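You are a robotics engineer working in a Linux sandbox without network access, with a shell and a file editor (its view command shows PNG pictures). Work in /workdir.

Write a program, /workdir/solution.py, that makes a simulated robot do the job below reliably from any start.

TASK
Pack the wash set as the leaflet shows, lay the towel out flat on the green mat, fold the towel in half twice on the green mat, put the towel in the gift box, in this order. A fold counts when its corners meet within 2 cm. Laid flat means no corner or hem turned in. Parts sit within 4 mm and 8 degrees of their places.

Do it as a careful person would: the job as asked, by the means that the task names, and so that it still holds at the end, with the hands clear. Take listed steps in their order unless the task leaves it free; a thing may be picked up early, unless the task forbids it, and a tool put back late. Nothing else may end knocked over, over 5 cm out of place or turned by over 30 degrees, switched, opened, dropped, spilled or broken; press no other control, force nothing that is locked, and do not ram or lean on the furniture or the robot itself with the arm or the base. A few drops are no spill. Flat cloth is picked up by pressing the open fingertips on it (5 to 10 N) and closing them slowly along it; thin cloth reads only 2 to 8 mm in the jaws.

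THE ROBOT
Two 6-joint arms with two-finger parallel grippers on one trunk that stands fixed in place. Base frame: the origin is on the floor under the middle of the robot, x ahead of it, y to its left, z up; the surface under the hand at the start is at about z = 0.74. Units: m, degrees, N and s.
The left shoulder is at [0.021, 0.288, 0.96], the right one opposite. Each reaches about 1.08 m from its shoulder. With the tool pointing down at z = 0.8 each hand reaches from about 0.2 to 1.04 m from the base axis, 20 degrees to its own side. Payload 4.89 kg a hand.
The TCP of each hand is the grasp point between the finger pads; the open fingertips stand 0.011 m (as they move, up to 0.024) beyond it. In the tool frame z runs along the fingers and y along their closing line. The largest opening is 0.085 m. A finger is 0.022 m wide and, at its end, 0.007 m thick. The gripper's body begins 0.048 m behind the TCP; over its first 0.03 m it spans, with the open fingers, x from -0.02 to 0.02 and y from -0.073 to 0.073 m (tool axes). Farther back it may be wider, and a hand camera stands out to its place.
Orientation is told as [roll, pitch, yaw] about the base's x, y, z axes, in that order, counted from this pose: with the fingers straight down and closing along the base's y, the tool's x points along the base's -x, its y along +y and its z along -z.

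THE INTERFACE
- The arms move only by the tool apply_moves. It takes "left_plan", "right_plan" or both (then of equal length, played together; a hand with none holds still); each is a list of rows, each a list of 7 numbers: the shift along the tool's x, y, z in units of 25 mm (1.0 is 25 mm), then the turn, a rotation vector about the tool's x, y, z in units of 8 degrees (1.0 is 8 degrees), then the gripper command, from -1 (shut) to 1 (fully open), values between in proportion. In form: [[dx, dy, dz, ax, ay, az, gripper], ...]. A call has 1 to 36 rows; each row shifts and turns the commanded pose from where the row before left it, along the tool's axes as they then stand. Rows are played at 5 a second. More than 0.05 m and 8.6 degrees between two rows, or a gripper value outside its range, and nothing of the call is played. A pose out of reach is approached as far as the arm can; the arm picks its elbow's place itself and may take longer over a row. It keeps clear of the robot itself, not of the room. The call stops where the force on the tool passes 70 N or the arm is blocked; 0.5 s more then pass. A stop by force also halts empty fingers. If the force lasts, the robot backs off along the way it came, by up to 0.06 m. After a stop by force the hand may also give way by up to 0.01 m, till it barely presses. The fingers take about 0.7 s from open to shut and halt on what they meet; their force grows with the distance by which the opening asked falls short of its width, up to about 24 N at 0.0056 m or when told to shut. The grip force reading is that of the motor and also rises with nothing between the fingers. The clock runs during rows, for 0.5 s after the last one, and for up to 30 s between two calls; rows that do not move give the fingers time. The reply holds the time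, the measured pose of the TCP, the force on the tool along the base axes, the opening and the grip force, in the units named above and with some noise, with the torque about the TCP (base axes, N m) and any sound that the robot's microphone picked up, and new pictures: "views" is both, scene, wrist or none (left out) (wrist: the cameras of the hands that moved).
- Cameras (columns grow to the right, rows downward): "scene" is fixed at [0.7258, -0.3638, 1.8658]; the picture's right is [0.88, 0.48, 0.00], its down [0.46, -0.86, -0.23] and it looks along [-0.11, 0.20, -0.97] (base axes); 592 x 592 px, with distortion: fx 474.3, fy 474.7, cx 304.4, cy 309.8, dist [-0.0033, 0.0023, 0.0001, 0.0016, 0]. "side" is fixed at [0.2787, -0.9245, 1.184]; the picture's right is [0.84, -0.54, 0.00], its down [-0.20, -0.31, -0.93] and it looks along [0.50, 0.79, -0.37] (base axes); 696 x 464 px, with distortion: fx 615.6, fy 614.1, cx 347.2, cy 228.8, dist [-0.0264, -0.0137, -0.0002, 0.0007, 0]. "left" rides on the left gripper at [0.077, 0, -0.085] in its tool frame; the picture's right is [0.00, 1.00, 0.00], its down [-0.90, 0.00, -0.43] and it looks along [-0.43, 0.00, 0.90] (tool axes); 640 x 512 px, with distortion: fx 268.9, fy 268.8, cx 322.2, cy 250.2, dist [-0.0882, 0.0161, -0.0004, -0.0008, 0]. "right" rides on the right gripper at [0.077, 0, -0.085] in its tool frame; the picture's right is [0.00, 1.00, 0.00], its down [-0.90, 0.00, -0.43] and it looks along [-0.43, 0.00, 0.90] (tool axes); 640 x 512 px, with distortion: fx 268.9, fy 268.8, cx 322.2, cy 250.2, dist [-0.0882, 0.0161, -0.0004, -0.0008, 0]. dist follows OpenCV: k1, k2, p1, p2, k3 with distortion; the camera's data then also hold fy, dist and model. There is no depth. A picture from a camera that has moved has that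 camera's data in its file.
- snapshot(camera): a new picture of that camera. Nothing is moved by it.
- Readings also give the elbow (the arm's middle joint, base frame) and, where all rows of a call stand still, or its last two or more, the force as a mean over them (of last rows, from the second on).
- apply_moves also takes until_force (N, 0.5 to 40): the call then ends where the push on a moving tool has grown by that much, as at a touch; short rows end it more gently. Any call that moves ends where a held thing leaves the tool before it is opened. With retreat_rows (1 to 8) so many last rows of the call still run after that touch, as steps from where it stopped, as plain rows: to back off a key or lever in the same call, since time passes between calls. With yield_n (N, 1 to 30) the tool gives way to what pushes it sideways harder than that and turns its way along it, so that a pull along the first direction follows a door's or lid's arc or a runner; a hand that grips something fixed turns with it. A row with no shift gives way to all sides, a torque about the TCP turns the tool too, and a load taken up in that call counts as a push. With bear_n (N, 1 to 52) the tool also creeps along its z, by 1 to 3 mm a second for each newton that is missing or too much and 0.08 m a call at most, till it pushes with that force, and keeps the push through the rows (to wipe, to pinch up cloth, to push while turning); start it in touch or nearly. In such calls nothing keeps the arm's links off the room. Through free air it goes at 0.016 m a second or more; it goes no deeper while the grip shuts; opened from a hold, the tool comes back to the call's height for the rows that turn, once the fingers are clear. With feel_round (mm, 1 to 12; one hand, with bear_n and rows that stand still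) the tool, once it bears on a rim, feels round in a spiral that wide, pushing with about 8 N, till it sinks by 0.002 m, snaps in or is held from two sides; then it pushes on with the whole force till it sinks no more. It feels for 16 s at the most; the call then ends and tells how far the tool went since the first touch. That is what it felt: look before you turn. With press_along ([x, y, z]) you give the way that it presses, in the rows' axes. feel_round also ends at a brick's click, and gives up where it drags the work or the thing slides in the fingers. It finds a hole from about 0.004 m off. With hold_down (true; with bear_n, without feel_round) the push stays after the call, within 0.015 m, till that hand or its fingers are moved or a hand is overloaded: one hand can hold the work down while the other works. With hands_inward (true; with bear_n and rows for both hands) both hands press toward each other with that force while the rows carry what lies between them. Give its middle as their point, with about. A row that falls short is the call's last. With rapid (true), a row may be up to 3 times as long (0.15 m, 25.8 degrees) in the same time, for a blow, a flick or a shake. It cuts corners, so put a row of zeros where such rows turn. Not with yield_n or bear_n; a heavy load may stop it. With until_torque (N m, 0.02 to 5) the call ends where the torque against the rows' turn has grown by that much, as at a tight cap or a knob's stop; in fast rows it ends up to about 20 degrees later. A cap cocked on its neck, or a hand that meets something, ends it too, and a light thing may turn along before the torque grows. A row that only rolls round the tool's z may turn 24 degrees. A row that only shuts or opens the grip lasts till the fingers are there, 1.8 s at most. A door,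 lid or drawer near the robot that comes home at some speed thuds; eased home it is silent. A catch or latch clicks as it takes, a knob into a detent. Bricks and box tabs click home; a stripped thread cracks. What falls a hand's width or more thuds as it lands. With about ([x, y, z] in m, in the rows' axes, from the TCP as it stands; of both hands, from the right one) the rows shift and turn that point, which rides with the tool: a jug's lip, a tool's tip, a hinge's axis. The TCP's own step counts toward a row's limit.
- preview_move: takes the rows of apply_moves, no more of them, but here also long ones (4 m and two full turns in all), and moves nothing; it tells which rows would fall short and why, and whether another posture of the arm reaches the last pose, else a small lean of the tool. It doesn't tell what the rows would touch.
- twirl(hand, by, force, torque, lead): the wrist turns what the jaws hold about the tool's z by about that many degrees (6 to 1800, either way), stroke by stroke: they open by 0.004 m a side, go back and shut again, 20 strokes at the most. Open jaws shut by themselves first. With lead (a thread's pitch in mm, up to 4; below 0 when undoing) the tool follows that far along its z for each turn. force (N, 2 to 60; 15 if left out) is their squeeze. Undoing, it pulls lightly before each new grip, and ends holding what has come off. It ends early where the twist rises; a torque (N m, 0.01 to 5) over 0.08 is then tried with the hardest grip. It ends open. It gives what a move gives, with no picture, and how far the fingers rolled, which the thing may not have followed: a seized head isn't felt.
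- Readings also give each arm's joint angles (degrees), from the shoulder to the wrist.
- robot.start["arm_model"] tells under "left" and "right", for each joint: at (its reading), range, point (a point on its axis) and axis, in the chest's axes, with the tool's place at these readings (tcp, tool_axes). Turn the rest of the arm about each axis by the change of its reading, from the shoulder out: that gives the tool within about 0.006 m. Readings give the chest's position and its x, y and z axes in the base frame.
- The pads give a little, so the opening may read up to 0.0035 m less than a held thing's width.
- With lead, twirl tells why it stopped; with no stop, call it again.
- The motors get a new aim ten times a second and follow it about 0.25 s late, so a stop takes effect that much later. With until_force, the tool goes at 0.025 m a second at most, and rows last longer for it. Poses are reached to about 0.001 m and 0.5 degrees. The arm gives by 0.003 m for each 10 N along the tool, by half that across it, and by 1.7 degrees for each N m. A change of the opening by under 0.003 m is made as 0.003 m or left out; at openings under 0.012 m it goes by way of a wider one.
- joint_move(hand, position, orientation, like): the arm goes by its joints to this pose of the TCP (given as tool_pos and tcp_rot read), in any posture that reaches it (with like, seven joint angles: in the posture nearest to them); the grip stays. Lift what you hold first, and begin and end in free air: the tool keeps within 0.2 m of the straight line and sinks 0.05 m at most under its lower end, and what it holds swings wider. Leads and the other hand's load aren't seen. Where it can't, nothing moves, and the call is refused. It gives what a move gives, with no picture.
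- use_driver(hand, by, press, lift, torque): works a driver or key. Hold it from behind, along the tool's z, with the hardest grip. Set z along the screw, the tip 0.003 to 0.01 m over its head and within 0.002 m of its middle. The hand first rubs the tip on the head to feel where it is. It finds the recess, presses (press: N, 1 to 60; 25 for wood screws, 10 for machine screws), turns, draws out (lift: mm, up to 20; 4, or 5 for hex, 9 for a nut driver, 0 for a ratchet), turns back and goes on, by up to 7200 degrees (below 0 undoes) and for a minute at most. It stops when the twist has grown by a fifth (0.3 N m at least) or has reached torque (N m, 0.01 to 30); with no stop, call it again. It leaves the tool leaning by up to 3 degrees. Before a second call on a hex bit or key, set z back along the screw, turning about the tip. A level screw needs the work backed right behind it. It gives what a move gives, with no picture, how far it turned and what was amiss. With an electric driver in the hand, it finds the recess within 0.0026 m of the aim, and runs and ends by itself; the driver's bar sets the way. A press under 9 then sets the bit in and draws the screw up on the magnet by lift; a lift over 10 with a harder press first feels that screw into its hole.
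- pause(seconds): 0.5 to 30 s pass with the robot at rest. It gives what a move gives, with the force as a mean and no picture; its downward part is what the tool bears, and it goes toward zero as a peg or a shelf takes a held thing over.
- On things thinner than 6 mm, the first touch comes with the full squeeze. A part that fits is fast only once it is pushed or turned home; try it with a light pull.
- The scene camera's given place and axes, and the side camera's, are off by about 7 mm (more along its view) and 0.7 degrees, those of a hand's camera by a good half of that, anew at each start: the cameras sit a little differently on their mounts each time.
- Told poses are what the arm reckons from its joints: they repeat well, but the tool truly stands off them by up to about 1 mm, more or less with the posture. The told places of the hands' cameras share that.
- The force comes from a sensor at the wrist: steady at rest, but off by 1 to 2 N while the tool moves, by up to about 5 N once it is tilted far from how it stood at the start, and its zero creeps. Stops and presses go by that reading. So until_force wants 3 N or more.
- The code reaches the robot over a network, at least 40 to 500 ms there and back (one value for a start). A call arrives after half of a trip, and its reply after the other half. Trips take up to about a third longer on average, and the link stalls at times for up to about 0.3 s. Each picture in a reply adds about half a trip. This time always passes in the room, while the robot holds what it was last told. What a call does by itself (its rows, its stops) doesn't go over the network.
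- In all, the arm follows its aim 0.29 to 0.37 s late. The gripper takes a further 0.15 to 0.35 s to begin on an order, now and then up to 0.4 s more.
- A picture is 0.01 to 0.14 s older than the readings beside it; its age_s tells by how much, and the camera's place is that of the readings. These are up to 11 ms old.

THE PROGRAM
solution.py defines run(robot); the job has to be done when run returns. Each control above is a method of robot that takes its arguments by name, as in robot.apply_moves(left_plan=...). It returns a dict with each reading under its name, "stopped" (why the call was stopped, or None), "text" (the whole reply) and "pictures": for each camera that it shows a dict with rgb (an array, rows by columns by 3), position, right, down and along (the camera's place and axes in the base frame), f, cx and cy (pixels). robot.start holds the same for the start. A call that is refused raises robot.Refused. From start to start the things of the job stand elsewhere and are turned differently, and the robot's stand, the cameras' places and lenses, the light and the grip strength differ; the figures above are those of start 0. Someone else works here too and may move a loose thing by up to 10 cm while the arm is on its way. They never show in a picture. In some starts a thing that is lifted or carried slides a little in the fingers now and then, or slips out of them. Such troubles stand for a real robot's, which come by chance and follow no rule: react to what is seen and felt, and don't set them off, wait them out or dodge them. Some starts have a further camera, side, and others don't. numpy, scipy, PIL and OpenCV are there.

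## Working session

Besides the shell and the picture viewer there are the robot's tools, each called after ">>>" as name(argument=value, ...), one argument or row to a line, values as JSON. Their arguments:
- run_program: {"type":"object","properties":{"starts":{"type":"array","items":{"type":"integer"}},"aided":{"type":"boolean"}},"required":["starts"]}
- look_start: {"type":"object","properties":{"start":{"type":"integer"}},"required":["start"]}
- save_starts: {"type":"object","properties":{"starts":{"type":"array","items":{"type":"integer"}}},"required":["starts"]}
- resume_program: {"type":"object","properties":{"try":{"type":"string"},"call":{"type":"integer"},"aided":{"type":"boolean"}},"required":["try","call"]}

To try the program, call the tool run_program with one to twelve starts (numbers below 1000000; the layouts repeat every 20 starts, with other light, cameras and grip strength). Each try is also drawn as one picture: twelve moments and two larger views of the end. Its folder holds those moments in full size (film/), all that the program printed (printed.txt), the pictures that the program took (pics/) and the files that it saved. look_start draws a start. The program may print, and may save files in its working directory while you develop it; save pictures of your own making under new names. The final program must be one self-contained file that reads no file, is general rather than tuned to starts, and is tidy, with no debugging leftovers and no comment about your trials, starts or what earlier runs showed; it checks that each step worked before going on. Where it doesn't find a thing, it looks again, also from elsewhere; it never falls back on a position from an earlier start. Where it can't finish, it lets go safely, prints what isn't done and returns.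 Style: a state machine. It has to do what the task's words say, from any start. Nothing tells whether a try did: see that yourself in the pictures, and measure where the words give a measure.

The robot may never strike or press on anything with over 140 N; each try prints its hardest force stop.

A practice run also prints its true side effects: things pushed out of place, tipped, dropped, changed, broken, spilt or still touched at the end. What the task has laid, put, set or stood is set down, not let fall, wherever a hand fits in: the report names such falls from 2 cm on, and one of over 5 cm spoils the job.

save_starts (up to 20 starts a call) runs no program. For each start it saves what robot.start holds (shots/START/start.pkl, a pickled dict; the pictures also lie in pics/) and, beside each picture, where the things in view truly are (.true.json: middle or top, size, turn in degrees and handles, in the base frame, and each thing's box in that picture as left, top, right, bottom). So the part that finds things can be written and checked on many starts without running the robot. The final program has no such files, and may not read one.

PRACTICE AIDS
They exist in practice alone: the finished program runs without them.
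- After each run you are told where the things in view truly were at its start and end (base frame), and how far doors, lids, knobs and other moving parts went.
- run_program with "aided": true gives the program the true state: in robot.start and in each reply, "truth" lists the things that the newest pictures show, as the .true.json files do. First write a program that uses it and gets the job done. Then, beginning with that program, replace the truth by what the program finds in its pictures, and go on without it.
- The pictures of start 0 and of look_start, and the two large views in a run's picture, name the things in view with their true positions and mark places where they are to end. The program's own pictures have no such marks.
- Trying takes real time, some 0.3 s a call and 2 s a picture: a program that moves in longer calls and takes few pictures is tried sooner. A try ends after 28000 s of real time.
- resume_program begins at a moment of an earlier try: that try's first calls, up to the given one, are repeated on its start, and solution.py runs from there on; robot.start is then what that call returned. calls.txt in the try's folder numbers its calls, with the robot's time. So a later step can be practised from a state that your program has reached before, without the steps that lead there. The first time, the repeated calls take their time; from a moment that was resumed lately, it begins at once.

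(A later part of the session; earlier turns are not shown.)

>>> run_program(
  starts=[60,61,62,63,64,65,66,67,68,69,70,71],
  aided=true,
)

```text
start 60: the program ran to its end; ended at 469 s after 210 calls; force stops 0; side effects: none; picture: runs/024_start60/film.png
truly, at the start (base frame, m): tooth mug middle [0.62, -0.503, 0.785], turned -72.0 degrees; shampoo bottle middle [0.649, -0.417, 0.786], turned 130.0 degrees; shower gel bottle middle [0.771, -0.551, 0.786], turned -139.0 degrees; toothpaste tube middle [0.59, -0.313, 0.793], turned 129.0 degrees; travel toothbrush middle [0.639, -0.353, 0.797], turned -66.0 degrees; guest soap middle [0.636, -0.257, 0.773], turned 0.0 degrees; floss pack middle [0.585, -0.167, 0.769], turned 69.0 degrees; towel middle [0.763, 0.457, 0.759], its own corners [[0.733, 0.541, 0.745], [0.813, 0.446, 0.742], [0.751, 0.326, 0.743], [0.667, 0.498, 0.744]], 35% lying open; green mat top [0.77, 0.105, 0.742], turned -90.0 degrees; gift box top [0.825, -0.218, 0.744], turned -90.0 degrees; gift box middle [0.825, -0.28, 0.76], turned -90.0 degrees
truly, at the end (base frame, m): tooth mug middle [0.894, -0.358, 0.789], turned -113.0 degrees; shampoo bottle middle [0.893, -0.423, 0.79], turned 80.0 degrees; shower gel bottle middle [0.818, -0.424, 0.79], turned -139.0 degrees; toothpaste tube middle [0.818, -0.342, 0.797], turned 90.0 degrees; travel toothbrush middle [0.817, -0.382, 0.801], turned -90.0 degrees; guest soap middle [0.75, -0.356, 0.777], turned 90.0 degrees; floss pack middle [0.75, -0.419, 0.773], turned 91.0 degrees; towel middle [0.822, -0.216, 0.757], its own corners [[0.749, -0.285, 0.757], [0.747, -0.277, 0.751], [0.757, -0.284, 0.747], [0.756, -0.288, 0.762]], 26% lying open; green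 mat top [0.77, 0.105, 0.742], turned -90.0 degrees; gift box top [0.825, -0.218, 0.744], turned -90.0 degrees
drag*2

start 61: the program ran to its end; ended at 430 s after 203 calls; force stops 0; side effects: none; picture: runs/024_start61/film.png
truly, at the start (base frame, m): tooth mug middle [0.572, -0.392, 0.785], turned -103.0 degrees; shampoo bottle middle [0.54, -0.22, 0.786], turned 53.0 degrees; shower gel bottle middle [0.577, -0.323, 0.786], turned 8.0 degrees; toothpaste tube middle [0.601, -0.193, 0.793], turned -7.0 degrees; travel toothbrush middle [0.633, -0.353, 0.797], turned -88.0 degrees; guest soap middle [0.609, -0.511, 0.773], turned 16.0 degrees; floss pack middle [0.622, -0.27, 0.769], turned -4.0 degrees; towel middle [0.742, 0.375, 0.758], its own corners [[0.744, 0.464, 0.744], [0.793, 0.35, 0.742], [0.681, 0.243, 0.745], [0.665, 0.439, 0.744]], 37% lying open; green mat top [0.72, 0.105, 0.742], turned -90.0 degrees; gift box top [0.775, -0.218, 0.744], turned -90.0 degrees; gift box middle [0.775, -0.28, 0.76], turned -90.0 degrees
truly, at the end (base frame, m): tooth mug middle [0.843, -0.359, 0.789], turned -143.0 degrees; shampoo bottle middle [0.844, -0.422, 0.79], turned 53.0 degrees; shower gel bottle middle [0.767, -0.424, 0.79], turned 8.0 degrees; toothpaste tube middle [0.767, -0.341, 0.797], turned -90.0 degrees; travel toothbrush middle [0.768, -0.382, 0.801], turned -90.0 degrees; guest soap middle [0.702, -0.357, 0.777], turned 90.0 degrees; floss pack middle [0.701, -0.419, 0.773], turned -90.0 degrees; towel middle [0.772, -0.216, 0.756], its own corners [[0.698, -0.285, 0.755], [0.7, -0.284, 0.75], [0.707, -0.289, 0.747], [0.709, -0.289, 0.764]], 26% lying open; green mat top [0.72, 0.105, 0.742], turned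 -90.0 degrees; gift box top [0.775, -0.218, 0.744], turned -90.0 degrees

start 62: the program ran to its end; ended at 716 s after 282 calls; force stops 0; side effects: none; picture: runs/024_start62/film.png
truly, at the start (base frame, m): tooth mug middle [0.671, -0.368, 0.785], turned 72.0 degrees; shampoo bottle middle [0.669, -0.066, 0.786], turned -80.0 degrees; shower gel bottle middle [0.66, -0.228, 0.786], turned -23.0 degrees; toothpaste tube middle [0.719, -0.14, 0.793], turned 104.0 degrees; travel toothbrush middle [0.694, -0.276, 0.797], turned -84.0 degrees; guest soap middle [0.649, -0.148, 0.773], turned -60.0 degrees; floss pack middle [0.722, -0.214, 0.769], turned -32.0 degrees; towel middle [0.803, 0.422, 0.759], its own corners [[0.814, 0.511, 0.744], [0.844, 0.391, 0.742], [0.729, 0.309, 0.745], [0.732, 0.508, 0.743]], 37% lying open; green mat top [0.82, 0.155, 0.742], turned -90.0 degrees; gift box top [0.875, -0.168, 0.744], turned -90.0 degrees; gift box middle [0.875, -0.23, 0.76], turned -90.0 degrees
truly, at the end (base frame, m): tooth mug middle [0.944, -0.308, 0.789], turned 36.0 degrees; shampoo bottle middle [0.944, -0.371, 0.79], turned -80.0 degrees; shower gel bottle middle [0.867, -0.374, 0.79], turned -2.0 degrees; toothpaste tube middle [0.867, -0.291, 0.797], turned 90.0 degrees; travel toothbrush middle [0.867, -0.332, 0.801], turned -90.0 degrees; guest soap middle [0.8, -0.306, 0.777], turned -90.0 degrees; floss pack middle [0.801, -0.369, 0.773], turned -90.0 degrees; towel middle [0.876, -0.169, 0.756], its own corners [[0.817, -0.246, 0.767], [0.799, -0.234, 0.761], [0.808, -0.241, 0.752], [0.805, -0.237, 0.747]], 27% lying open; green mat top [0.82, 0.155, 0.742], turned -90.0 degrees; gift box top [0.875,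 -0.168, 0.744], turned -90.0 degrees
drag*6 spread*5

start 63: the program ran to its end; ended at 457 s after 228 calls; force stops 0; side effects: none; picture: runs/024_start63/film.png
truly, at the start (base frame, m): tooth mug middle [0.508, -0.223, 0.785], turned 44.0 degrees; shampoo bottle middle [0.55, -0.039, 0.786], turned -28.0 degrees; shower gel bottle middle [0.571, -0.312, 0.786], turned -108.0 degrees; toothpaste tube middle [0.513, -0.37, 0.793], turned -112.0 degrees; travel toothbrush middle [0.506, -0.127, 0.797], turned -116.0 degrees; guest soap middle [0.721, -0.423, 0.773], turned 87.0 degrees; floss pack middle [0.547, -0.119, 0.769], turned -96.0 degrees; towel middle [0.605, 0.449, 0.758], its own corners [[0.61, 0.538, 0.744], [0.655, 0.422, 0.743], [0.535, 0.32, 0.745], [0.532, 0.512, 0.743]], 37% lying open; green mat top [0.67, 0.205, 0.742], turned -90.0 degrees; gift box top [0.725, -0.118, 0.744], turned -90.0 degrees; gift box middle [0.725, -0.18, 0.76], turned -90.0 degrees; leaflet middle [1.039, -0.109, 0.873], turned -82.0 degrees
truly, at the end (base frame, m): tooth mug middle [0.793, -0.258, 0.789], turned 4.0 degrees; shampoo bottle middle [0.793, -0.322, 0.79], turned -28.0 degrees; shower gel bottle middle [0.718, -0.323, 0.79], turned -108.0 degrees; toothpaste tube middle [0.718, -0.241, 0.797], turned 90.0 degrees; travel toothbrush middle [0.717, -0.282, 0.801], turned -90.0 degrees; guest soap middle [0.65, -0.256, 0.777], turned 90.0 degrees; floss pack middle [0.651, -0.319, 0.773], turned -90.0 degrees; towel middle [0.724, -0.116, 0.757], its own corners [[0.661, -0.182, 0.77], [0.66, -0.189, 0.747], [0.656, -0.191, 0.752], [0.645, -0.184, 0.757]], 25% lying open; green mat top [0.67, 0.205, 0.742], turned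 -90.0 degrees; gift box top [0.725, -0.118, 0.744], turned -90.0 degrees
drag*2 spread*2

start 64: the program ran to its end; ended at 722 s after 306 calls; force stops 0; side effects: none; picture: runs/024_start64/film.png
truly, at the start (base frame, m): tooth mug middle [0.687, -0.471, 0.785], turned -111.0 degrees; shampoo bottle middle [0.653, -0.11, 0.786], turned 24.0 degrees; shower gel bottle middle [0.645, -0.347, 0.786], turned -9.0 degrees; toothpaste tube middle [0.725, -0.211, 0.793], turned -164.0 degrees; travel toothbrush middle [0.676, -0.3, 0.797], turned -93.0 degrees; guest soap middle [0.629, -0.163, 0.773], turned -10.0 degrees; floss pack middle [0.714, -0.15, 0.769], turned 143.0 degrees; towel middle [0.801, 0.359, 0.759], its own corners [[0.825, 0.445, 0.744], [0.838, 0.321, 0.742], [0.7, 0.261, 0.745], [0.755, 0.454, 0.743]], 37% lying open; green mat top [0.82, 0.105, 0.742], turned -90.0 degrees; gift box top [0.875, -0.218, 0.744], turned -90.0 degrees
truly, at the end (base frame, m): tooth mug middle [0.943, -0.358, 0.789], turned -151.0 degrees; shampoo bottle middle [0.944, -0.423, 0.79], turned 24.0 degrees; shower gel bottle middle [0.867, -0.425, 0.79], turned -29.0 degrees; toothpaste tube middle [0.866, -0.341, 0.797], turned 91.0 degrees; travel toothbrush middle [0.867, -0.382, 0.801], turned -89.0 degrees; guest soap middle [0.801, -0.357, 0.777], turned -90.0 degrees; floss pack middle [0.801, -0.419, 0.773], turned 90.0 degrees; towel middle [0.875, -0.213, 0.757], its own corners [[0.81, -0.28, 0.747], [0.811, -0.287, 0.765], [0.795, -0.281, 0.76], [0.806, -0.279, 0.752]], 27% lying open; green mat top [0.82, 0.105, 0.742], turned -90.0 degrees; gift box top [0.875, -0.218, 0.744], turned -90.0 degrees
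drag*7 spread*6

start 65: the program ran to its end; ended at 448 s after 210 calls; force stops 0; side effects: none; picture: runs/024_start65/film.png
truly, at the start (base frame, m): tooth mug middle [0.623, -0.402, 0.785], turned -177.0 degrees; shampoo bottle middle [0.664, -0.189, 0.786], turned 11.0 degrees; shower gel bottle middle [0.744, -0.547, 0.786], turned -156.0 degrees; toothpaste tube middle [0.706, -0.131, 0.793], turned -45.0 degrees; travel toothbrush middle [0.686, -0.241, 0.797], turned -74.0 degrees; guest soap middle [0.661, -0.317, 0.773], turned -68.0 degrees; floss pack middle [0.713, -0.413, 0.769], turned -167.0 degrees; towel middle [0.786, 0.403, 0.759], its own corners [[0.785, 0.491, 0.744], [0.837, 0.38, 0.742], [0.737, 0.278, 0.745], [0.708, 0.461, 0.744]], 36% lying open; green mat top [0.82, 0.105, 0.742], turned -90.0 degrees; gift box top [0.875, -0.218, 0.744], turned -90.0 degrees
truly, at the end (base frame, m): tooth mug middle [0.943, -0.358, 0.789], turned 142.0 degrees; shampoo bottle middle [0.944, -0.422, 0.79], turned 42.0 degrees; shower gel bottle middle [0.868, -0.425, 0.79], turned -156.0 degrees; toothpaste tube middle [0.866, -0.341, 0.797], turned -90.0 degrees; travel toothbrush middle [0.867, -0.383, 0.801], turned -90.0 degrees; guest soap middle [0.801, -0.356, 0.777], turned -89.0 degrees; floss pack middle [0.801, -0.419, 0.773], turned -89.0 degrees; towel middle [0.871, -0.217, 0.756], its own corners [[0.796, -0.286, 0.76], [0.797, -0.287, 0.751], [0.803, -0.282, 0.747], [0.809, -0.287, 0.765]], 26% lying open; green mat top [0.82, 0.105, 0.742], turned -90.0 degrees; gift box top [0.875, -0.218, 0.744], turned -90.0 degrees

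start 66: the program ran to its end; ended at 500 s after 210 calls; force stops 0; side effects: none; picture: runs/024_start66/film.png
truly, at the start (base frame, m): tooth mug middle [0.733, -0.352, 0.785], turned -85.0 degrees; shampoo bottle middle [0.695, -0.163, 0.786], turned 81.0 degrees; shower gel bottle middle [0.674, -0.274, 0.786], turned -60.0 degrees; toothpaste tube middle [0.71, -0.028, 0.793], turned 147.0 degrees; travel toothbrush middle [0.778, -0.254, 0.797], turned -75.0 degrees; guest soap middle [0.717, -0.218, 0.773], turned 161.0 degrees; floss pack middle [0.769, -0.111, 0.769], turned 48.0 degrees; towel middle [0.81, 0.483, 0.758], its own corners [[0.809, 0.573, 0.744], [0.863, 0.461, 0.743], [0.746, 0.35, 0.745], [0.732, 0.545, 0.744]], 37% lying open; green mat top [0.87, 0.205, 0.742], turned -90.0 degrees; gift box top [0.925, -0.118, 0.744], turned -90.0 degrees; gift box middle [0.925, -0.18, 0.76], turned -90.0 degrees
truly, at the end (base frame, m): tooth mug middle [0.993, -0.258, 0.789], turned -35.0 degrees; shampoo bottle middle [0.993, -0.322, 0.79], turned 120.0 degrees; shower gel bottle middle [0.917, -0.325, 0.79], turned -61.0 degrees; toothpaste tube middle [0.916, -0.242, 0.797], turned 90.0 degrees; travel toothbrush middle [0.917, -0.283, 0.801], turned -90.0 degrees; guest soap middle [0.851, -0.256, 0.777], turned 90.0 degrees; floss pack middle [0.85, -0.319, 0.773], turned 90.0 degrees; towel middle [0.923, -0.117, 0.756], its own corners [[0.848, -0.187, 0.757], [0.85, -0.187, 0.752], [0.857, -0.188, 0.747], [0.86, -0.187, 0.765]], 26% lying open; green mat top [0.87, 0.205, 0.742], turned -90.0 degrees; gift box top [0.925, -0.118, 0.744], turned -90.0 degrees
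drag*2

start 67: the program ran to its end; ended at 424 s after 202 calls; force stops 0; side effects: none; picture: runs/024_start67/film.png
truly, at the start (base frame, m): tooth mug middle [0.616, -0.329, 0.785], turned 85.0 degrees; shampoo bottle middle [0.601, -0.022, 0.786], turned 101.0 degrees; shower gel bottle middle [0.685, -0.39, 0.786], turned 63.0 degrees; toothpaste tube middle [0.624, -0.189, 0.793], turned -125.0 degrees; travel toothbrush middle [0.586, -0.135, 0.797], turned -113.0 degrees; guest soap middle [0.644, -0.086, 0.773], turned 86.0 degrees; floss pack middle [0.654, -0.023, 0.769], turned -61.0 degrees; towel middle [0.784, 0.523, 0.758], its own corners [[0.739, 0.604, 0.745], [0.835, 0.525, 0.742], [0.785, 0.388, 0.745], [0.68, 0.556, 0.743]], 36% lying open; green mat top [0.77, 0.205, 0.742], turned -90.0 degrees; gift box top [0.825, -0.118, 0.744], turned -90.0 degrees; gift box middle [0.825, -0.18, 0.76], turned -90.0 degrees
truly, at the end (base frame, m): tooth mug middle [0.893, -0.258, 0.789], turned 45.0 degrees; shampoo bottle middle [0.893, -0.322, 0.79], turned 101.0 degrees; shower gel bottle middle [0.817, -0.324, 0.79], turned 63.0 degrees; toothpaste tube middle [0.817, -0.241, 0.797], turned 91.0 degrees; travel toothbrush middle [0.817, -0.283, 0.801], turned -90.0 degrees; guest soap middle [0.75, -0.256, 0.777], turned 90.0 degrees; floss pack middle [0.75, -0.319, 0.773], turned -90.0 degrees; towel middle [0.822, -0.116, 0.756], its own corners [[0.746, -0.184, 0.758], [0.748, -0.182, 0.752], [0.751, -0.183, 0.747], [0.759, -0.189, 0.764]], 25% lying open; green mat top [0.77, 0.205, 0.742], turned -90.0 degrees; gift box top [0.825, -0.118, 0.744], turned -90.0 degrees

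start 68: the program ran to its end; ended at 460 s after 219 calls; force stops 0; side effects: none; picture: runs/024_start68/film.png
truly, at the start (base frame, m): tooth mug middle [0.761, -0.538, 0.785], turned 99.0 degrees; shampoo bottle middle [0.741, -0.417, 0.786], turned 61.0 degrees; shower gel bottle middle [0.675, -0.169, 0.786], turned 28.0 degrees; toothpaste tube middle [0.758, -0.309, 0.793], turned -45.0 degrees; travel toothbrush middle [0.738, -0.358, 0.797], turned -80.0 degrees; guest soap middle [0.754, -0.189, 0.773], turned -118.0 degrees; floss pack middle [0.688, -0.269, 0.769], turned -97.0 degrees; towel middle [0.915, 0.367, 0.757], its own corners [[0.931, 0.455, 0.743], [0.957, 0.333, 0.743], [0.829, 0.259, 0.743], [0.856, 0.445, 0.744]], 37% lying open; green mat top [0.87, 0.055, 0.742], turned -90.0 degrees; gift box top [0.925, -0.268, 0.744], turned -90.0 degrees
truly, at the end (base frame, m): tooth mug middle [0.993, -0.408, 0.789], turned 129.0 degrees; shampoo bottle middle [0.993, -0.472, 0.79], turned 21.0 degrees; shower gel bottle middle [0.918, -0.474, 0.79], turned 27.0 degrees; toothpaste tube middle [0.917, -0.39, 0.797], turned 90.0 degrees; travel toothbrush middle [0.916, -0.432, 0.801], turned -90.0 degrees; guest soap middle [0.851, -0.406, 0.777], turned -90.0 degrees; floss pack middle [0.851, -0.469, 0.773], turned -91.0 degrees; towel middle [0.926, -0.267, 0.757], its own corners [[0.85, -0.333, 0.755], [0.854, -0.335, 0.75], [0.861, -0.34, 0.747], [0.864, -0.341, 0.764]], 26% lying open; green mat top [0.87, 0.055, 0.742], turned -90.0 degrees; gift box top [0.925, -0.268, 0.744], turned -90.0 degrees

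start 69: the program ran to its end; ended at 425 s after 201 calls; force stops 0; side effects: none; picture: runs/024_start69/film.png
truly, at the start (base frame, m): tooth mug middle [0.651, -0.5, 0.785], turned -124.0 degrees; shampoo bottle middle [0.614, -0.181, 0.786], turned -1.0 degrees; shower gel bottle middle [0.65, -0.424, 0.786], turned 74.0 degrees; toothpaste tube middle [0.636, -0.259, 0.793], turned 7.0 degrees; travel toothbrush middle [0.664, -0.344, 0.797], turned -105.0 degrees; guest soap middle [0.612, -0.316, 0.773], turned -79.0 degrees; floss pack middle [0.563, -0.175, 0.769], turned 88.0 degrees; towel middle [0.742, 0.357, 0.757], its own corners [[0.73, 0.445, 0.744], [0.798, 0.341, 0.743], [0.687, 0.219, 0.745], [0.655, 0.413, 0.743]], 37% lying open; green mat top [0.77, 0.055, 0.742], turned -90.0 degrees; gift box top [0.825, -0.268, 0.744], turned -90.0 degrees; gift box middle [0.825, -0.33, 0.76], turned -90.0 degrees
truly, at the end (base frame, m): tooth mug middle [0.893, -0.407, 0.789], turned -164.0 degrees; shampoo bottle middle [0.894, -0.473, 0.79], turned -2.0 degrees; shower gel bottle middle [0.818, -0.474, 0.79], turned 75.0 degrees; toothpaste tube middle [0.817, -0.39, 0.797], turned -90.0 degrees; travel toothbrush middle [0.818, -0.432, 0.801], turned -89.0 degrees; guest soap middle [0.752, -0.406, 0.777], turned -90.0 degrees; floss pack middle [0.751, -0.469, 0.773], turned 90.0 degrees; towel middle [0.822, -0.266, 0.756], its own corners [[0.746, -0.334, 0.759], [0.751, -0.339, 0.752], [0.759, -0.338, 0.747], [0.758, -0.333, 0.765]], 26% lying open; green mat top [0.77, 0.055, 0.742], turned -90.0 degrees; gift box top [0.825, -0.268, 0.744], turned -90.0 degrees

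start 70: the program ran to its end; ended at 438 s after 226 calls; force stops 0; side effects: none; picture: runs/024_start70/film.png
truly, at the start (base frame, m): tooth mug middle [0.539, -0.594, 0.785], turned -151.0 degrees; shampoo bottle middle [0.567, -0.229, 0.786], turned -111.0 degrees; shower gel bottle middle [0.515, -0.516, 0.786], turned 114.0 degrees; toothpaste tube middle [0.565, -0.458, 0.793], turned 6.0 degrees; travel toothbrush middle [0.572, -0.418, 0.797], turned -90.0 degrees; guest soap middle [0.495, -0.367, 0.773], turned 89.0 degrees; floss pack middle [0.551, -0.332, 0.769], turned -15.0 degrees; towel middle [0.699, 0.331, 0.757], its own corners [[0.663, 0.415, 0.744], [0.757, 0.329, 0.742], [0.693, 0.193, 0.745], [0.589, 0.366, 0.744]], 37% lying open; green mat top [0.67, 0.005, 0.742], turned -90.0 degrees; gift box top [0.725, -0.318, 0.744], turned -90.0 degrees; gift box middle [0.725, -0.38, 0.76], turned -90.0 degrees
truly, at the end (base frame, m): tooth mug middle [0.793, -0.458, 0.789], turned 168.0 degrees; shampoo bottle middle [0.794, -0.521, 0.79], turned -111.0 degrees; shower gel bottle middle [0.717, -0.524, 0.79], turned 115.0 degrees; toothpaste tube middle [0.717, -0.442, 0.797], turned -89.0 degrees; travel toothbrush middle [0.718, -0.483, 0.801], turned -90.0 degrees; guest soap middle [0.651, -0.455, 0.777], turned 90.0 degrees; floss pack middle [0.651, -0.519, 0.773], turned -90.0 degrees; towel middle [0.72, -0.317, 0.756], its own corners [[0.644, -0.385, 0.756], [0.642, -0.385, 0.749], [0.656, -0.389, 0.747], [0.647, -0.371, 0.765]], 26% lying open; green mat top [0.67, 0.005, 0.742], turned -90.0 degrees; gift box top [0.725, -0.318, 0.744], turned -90.0 degrees

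start 71: the program ran to its end; ended at 601 s after 258 calls; force stops 0; side effects: none; picture: runs/024_start71/film.png
truly, at the start (base frame, m): tooth mug middle [0.809, -0.554, 0.785], turned -83.0 degrees; shampoo bottle middle [0.721, -0.149, 0.787], turned 100.0 degrees; shower gel bottle middle [0.716, -0.397, 0.786], turned -8.0 degrees; toothpaste tube middle [0.692, -0.474, 0.793], turned -76.0 degrees; travel toothbrush middle [0.767, -0.403, 0.797], turned -77.0 degrees; guest soap middle [0.749, -0.299, 0.773], turned 10.0 degrees; floss pack middle [0.694, -0.217, 0.769], turned -75.0 degrees; towel middle [0.841, 0.357, 0.758], its own corners [[0.846, 0.446, 0.744], [0.891, 0.331, 0.743], [0.768, 0.228, 0.745], [0.768, 0.422, 0.744]], 37% lying open; green mat top [0.87, 0.055, 0.742], turned -90.0 degrees; gift box top [0.925, -0.268, 0.744], turned -90.0 degrees
truly, at the end (base frame, m): tooth mug middle [0.993, -0.408, 0.789], turned -53.0 degrees; shampoo bottle middle [0.992, -0.472, 0.79], turned 99.0 degrees; shower gel bottle middle [0.917, -0.474, 0.79], turned 2.0 degrees; toothpaste tube middle [0.917, -0.391, 0.797], turned -90.0 degrees; travel toothbrush middle [0.917, -0.433, 0.801], turned -90.0 degrees; guest soap middle [0.851, -0.406, 0.777], turned -90.0 degrees; floss pack middle [0.85, -0.469, 0.773], turned -90.0 degrees; towel middle [0.923, -0.268, 0.756], its own corners [[0.847, -0.337, 0.759], [0.849, -0.339, 0.752], [0.855, -0.337, 0.747], [0.859, -0.335, 0.765]], 26% lying open; green mat top [0.87, 0.055, 0.742], turned -90.0 degrees; gift box top [0.925, -0.268, 0.744], turned -90.0 degrees
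survey*4 choose_item*11 approach*9 take*9 carry*9 lost*3
```

```bash
cd /workdir; ls; ls src dev; wc -l src/*
```

```text
__pycache__
dev
pics
runs
shots
solution.py
src
start0
v
dev:
base0.py
cam.py
crop.py
cy.py
cyc.py
dbg.py
e1.py
e2.py
e3.py
e4.py
e5.py
e6.py
e7.py
f_pack_020.py
full.py
g_towel_014.py
g_towel_016.py
g_towel_018.py
ik.py
lib.py
meas.py
mk.py
mock.py
mont.py
moved.py
n3.py
p1.py
p2.py
rs.py
seq.py
t1.py
t10.py
t11.py
t12.py
t13.py
t14.py
t15.py
t16.py
t17.py
t18.py
t19.py
t2.py
t20.py
t21.py
t22.py
t23.py
t24.py
t25.py
t26.py
t27.py
t28.py
t29.py
t3.py
t30.py
t31.py
t32.py
t33.py
t34.py
t35.py
t36.py
t37.py
t38.py
t39.py
t4.py
t40.py
t41.py
t42.py
t43.py
t44.py
t45.py
t46.py
t47.py
t48.py
t49.py
t5.py
t6.py
t7.py
t8.py
t9.py
tl.py
top.py
tow.py
tr.py
v1.py
v2.py
v3.py
v4.py
v5.py
v6.py
w1.py
wall.py
ws.py
wt.py

src:
a_core.py
b_marks.py
c_items.py
d_see.py
e_cloth.py
f_pack.py
g_towel.py
  293 src/a_core.py
  132 src/b_marks.py
  169 src/c_items.py
  188 src/d_see.py
  116 src/e_cloth.py
  382 src/f_pack.py
  476 src/g_towel.py
 1756 total
```

```bash
cd /workdir/dev; cat cy.py; python3 cy.py 024
```

```text
"""per-cycle towel summary: cy.py RUN [P keys]; montage of last looks -> v/a.png ; seq mode: cy.py RUN seq S"""
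from lib import *
mm=lambda a:' '.join('%d,%d'%tuple(x) for x in np.round(np.array(a).reshape(-1,2)*1000))
def tile(m,p,mat,c,half,res,lab):
    v=mview(m,p); g=to_base(mat,grid_round(c,half,res))[::-1,::-1]; im=np.ascontiguousarray(v.plan(v.rgb,g,0.752))
    for q in m['truth'].get('towel',{}).get('own_corners',[]): cv2.circle(im,tuple(int(round(x)) for x in ((np.add(c,half)-to_local(mat,np.array(q)))/res)[::-1]),2,(255,0,0))
    return label(im,lab)
def looks(r):
    return [(m,p) for m,p in load(r) if m['tag'].startswith('T') and ':' not in m['tag'] and m['camera']!='scene' and m['reading'][m['camera']+'_tool_pos'][2]>.97 and m['tag']!='Tlay_packet']
def cycles(r):
    L=looks(r); out=[]; log=open(f'/workdir/runs/{r}/log.txt').read().split('\n'); par=None; PP=[]
    for l in log:
        if l.startswith('PARAM'): par=eval(l[6:])
        if l.startswith('  look '): PP.append(par)
    idx={p:i for i,(m,p) in enumerate(load(r))}
    for i,(m,p) in enumerate(L):
        if 'towel' not in m['truth']: continue
        t=m['tag'][1:]
        if t=='fold_first':
            C=np.array(L[i-1][0]['truth']['towel']['own_corners']); k=np.argsort(C[:,1]); order=[*sorted(k[:2],key=lambda i:-C[i,0]),*sorted(k[2:],key=lambda i:C[i,0])]
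            out.append(dict(P=PP[idx[p]],s=int(r.split('start')[1]),flat=C[order],flat_l=L[i-1]))
        if out and t in('fold_first','fold_second','check_overhang','check_packet') and not(t=='check_packet' and t in out[-1]):
            out[-1][t]=np.array(m['truth']['towel']['own_corners'])[order]; out[-1][t+'_l']=(m,p)
    return out
spread=lambda C,n=2:np.linalg.norm(C[:,None,:n]-C[None,:,:n],axis=-1).max()*1000
if __name__=='__main__':
  rows=[]
  if sys.argv[2:3]==['seq']:
    s=int(sys.argv[3]); mat=np.array([*truth(s%20)['green mat_top']['top'][:2],0])
    for i,(m,p) in enumerate(looks(f'{sys.argv[1]}_start{s}')[3:]): rows.append(tile(m,p,mat,(0,0.02),(.25,.42),.003,f'{i} {m["tag"][1:]}'))
    save('a',grid(rows[:42],7)); sys.exit()
  for r in sorted(runs_of(sys.argv[1]),key=lambda r:int(r.split('start')[1])):
    s=int(r.split('start')[1]); mat=np.array([*truth(s%20)['green mat_top']['top'][:2],0])
    for c in cycles(r):
        C=c['fold_first'][:,:2]; line=f'{s:2d} R {mm(C[1]-C[0])} L {mm(C[2]-C[3])}'
        if 'fold_second' in c: C=c['fold_second'][:,:2]; line+=f' |F2 {mm(C[1:]-C[0])} ={spread(C):.0f}'; rows.append(tile(*c['fold_second_l'],mat,(-.06,-.07),(.12,.12),.0015,f'{s} F2'))
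        if 'check_packet' in c:
            C=c['check_packet']; line+=f' |box {mm(to_local(np.array([0,0,-90]),C[1:]-C[0]))} ={spread(C):.0f}/{spread(C,3):.0f} at {mm(c["check_packet_l"][0]["truth"]["towel"]["centre"][:2]-mat[:2]-(.055,-.323))}'
            rows.append(tile(*c['check_packet_l'],mat,(.055,-.323),(.12,.12),.0015,f'{s} {spread(C):.0f}'))
        print(line,' '.join(f'{k}={c["P"][k]}' for k in sys.argv[2:]))
  save('a',grid(rows,12))
60 R -8,-3 L 1,-9 |F2 -8,-4 0,-4 0,1 =9 |box -7,-10 1,-8 4,-1 =14/18 at -3,2 
61 R -6,-3 L 0,-9 |F2 -6,-2 -5,-7 -4,-1 =9 |box -5,-7 -4,-9 0,2 =12/17 at -3,2 
62 R 2,1 L -7,-5 |F2 2,1 -7,-9 6,8 =21 |box 4,3 -3,-6 9,12 =22/25 at 1,-1 
63 R -1,-1 L 9,-9 |F2 0,0 -10,-17 -13,0 =20 |box 2,-4 -5,-15 -7,1 =16/24 at -1,2 
64 R -3,0 L 0,-4 |F2 -1,0 0,-12 1,1 =13 |box -1,-4 1,-15 7,1 =17/20 at 0,5 
65 R 4,-4 L 3,-6 |F2 4,-3 3,-3 0,5 =9 |box 5,-6 4,-7 5,6 =13/20 at -4,1 
66 R -2,-3 L 3,-9 |F2 -2,-2 -4,-7 -7,2 =9 |box -1,-7 -1,-9 -1,3 =12/18 at -2,1 
67 R -4,-1 L -2,-7 |F2 -4,0 -1,-5 1,3 =8 |box -1,-3 1,-5 6,8 =14/20 at -3,2 
68 R -6,-2 L -4,-6 |F2 -6,-2 -10,-11 -3,3 =16 |box -5,-7 -7,-11 1,3 =16/18 at 1,1 
69 R -2,-2 L 6,-10 |F2 -2,-3 -6,-11 -10,-1 =13 |box 1,-8 -4,-13 -5,-1 =14/19 at -3,2 
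70 R -4,-7 L 17,-11 |F2 -3,-7 -5,-11 -24,-8 =25 |box -4,-14 -4,-12 -18,-9 =20/27 at -5,1 
71 R 1,-3 L 9,-8 |F2 0,-4 -2,-6 -9,2 =11 |box 2,-6 0,-8 -2,4 =12/19 at -2,0 
```

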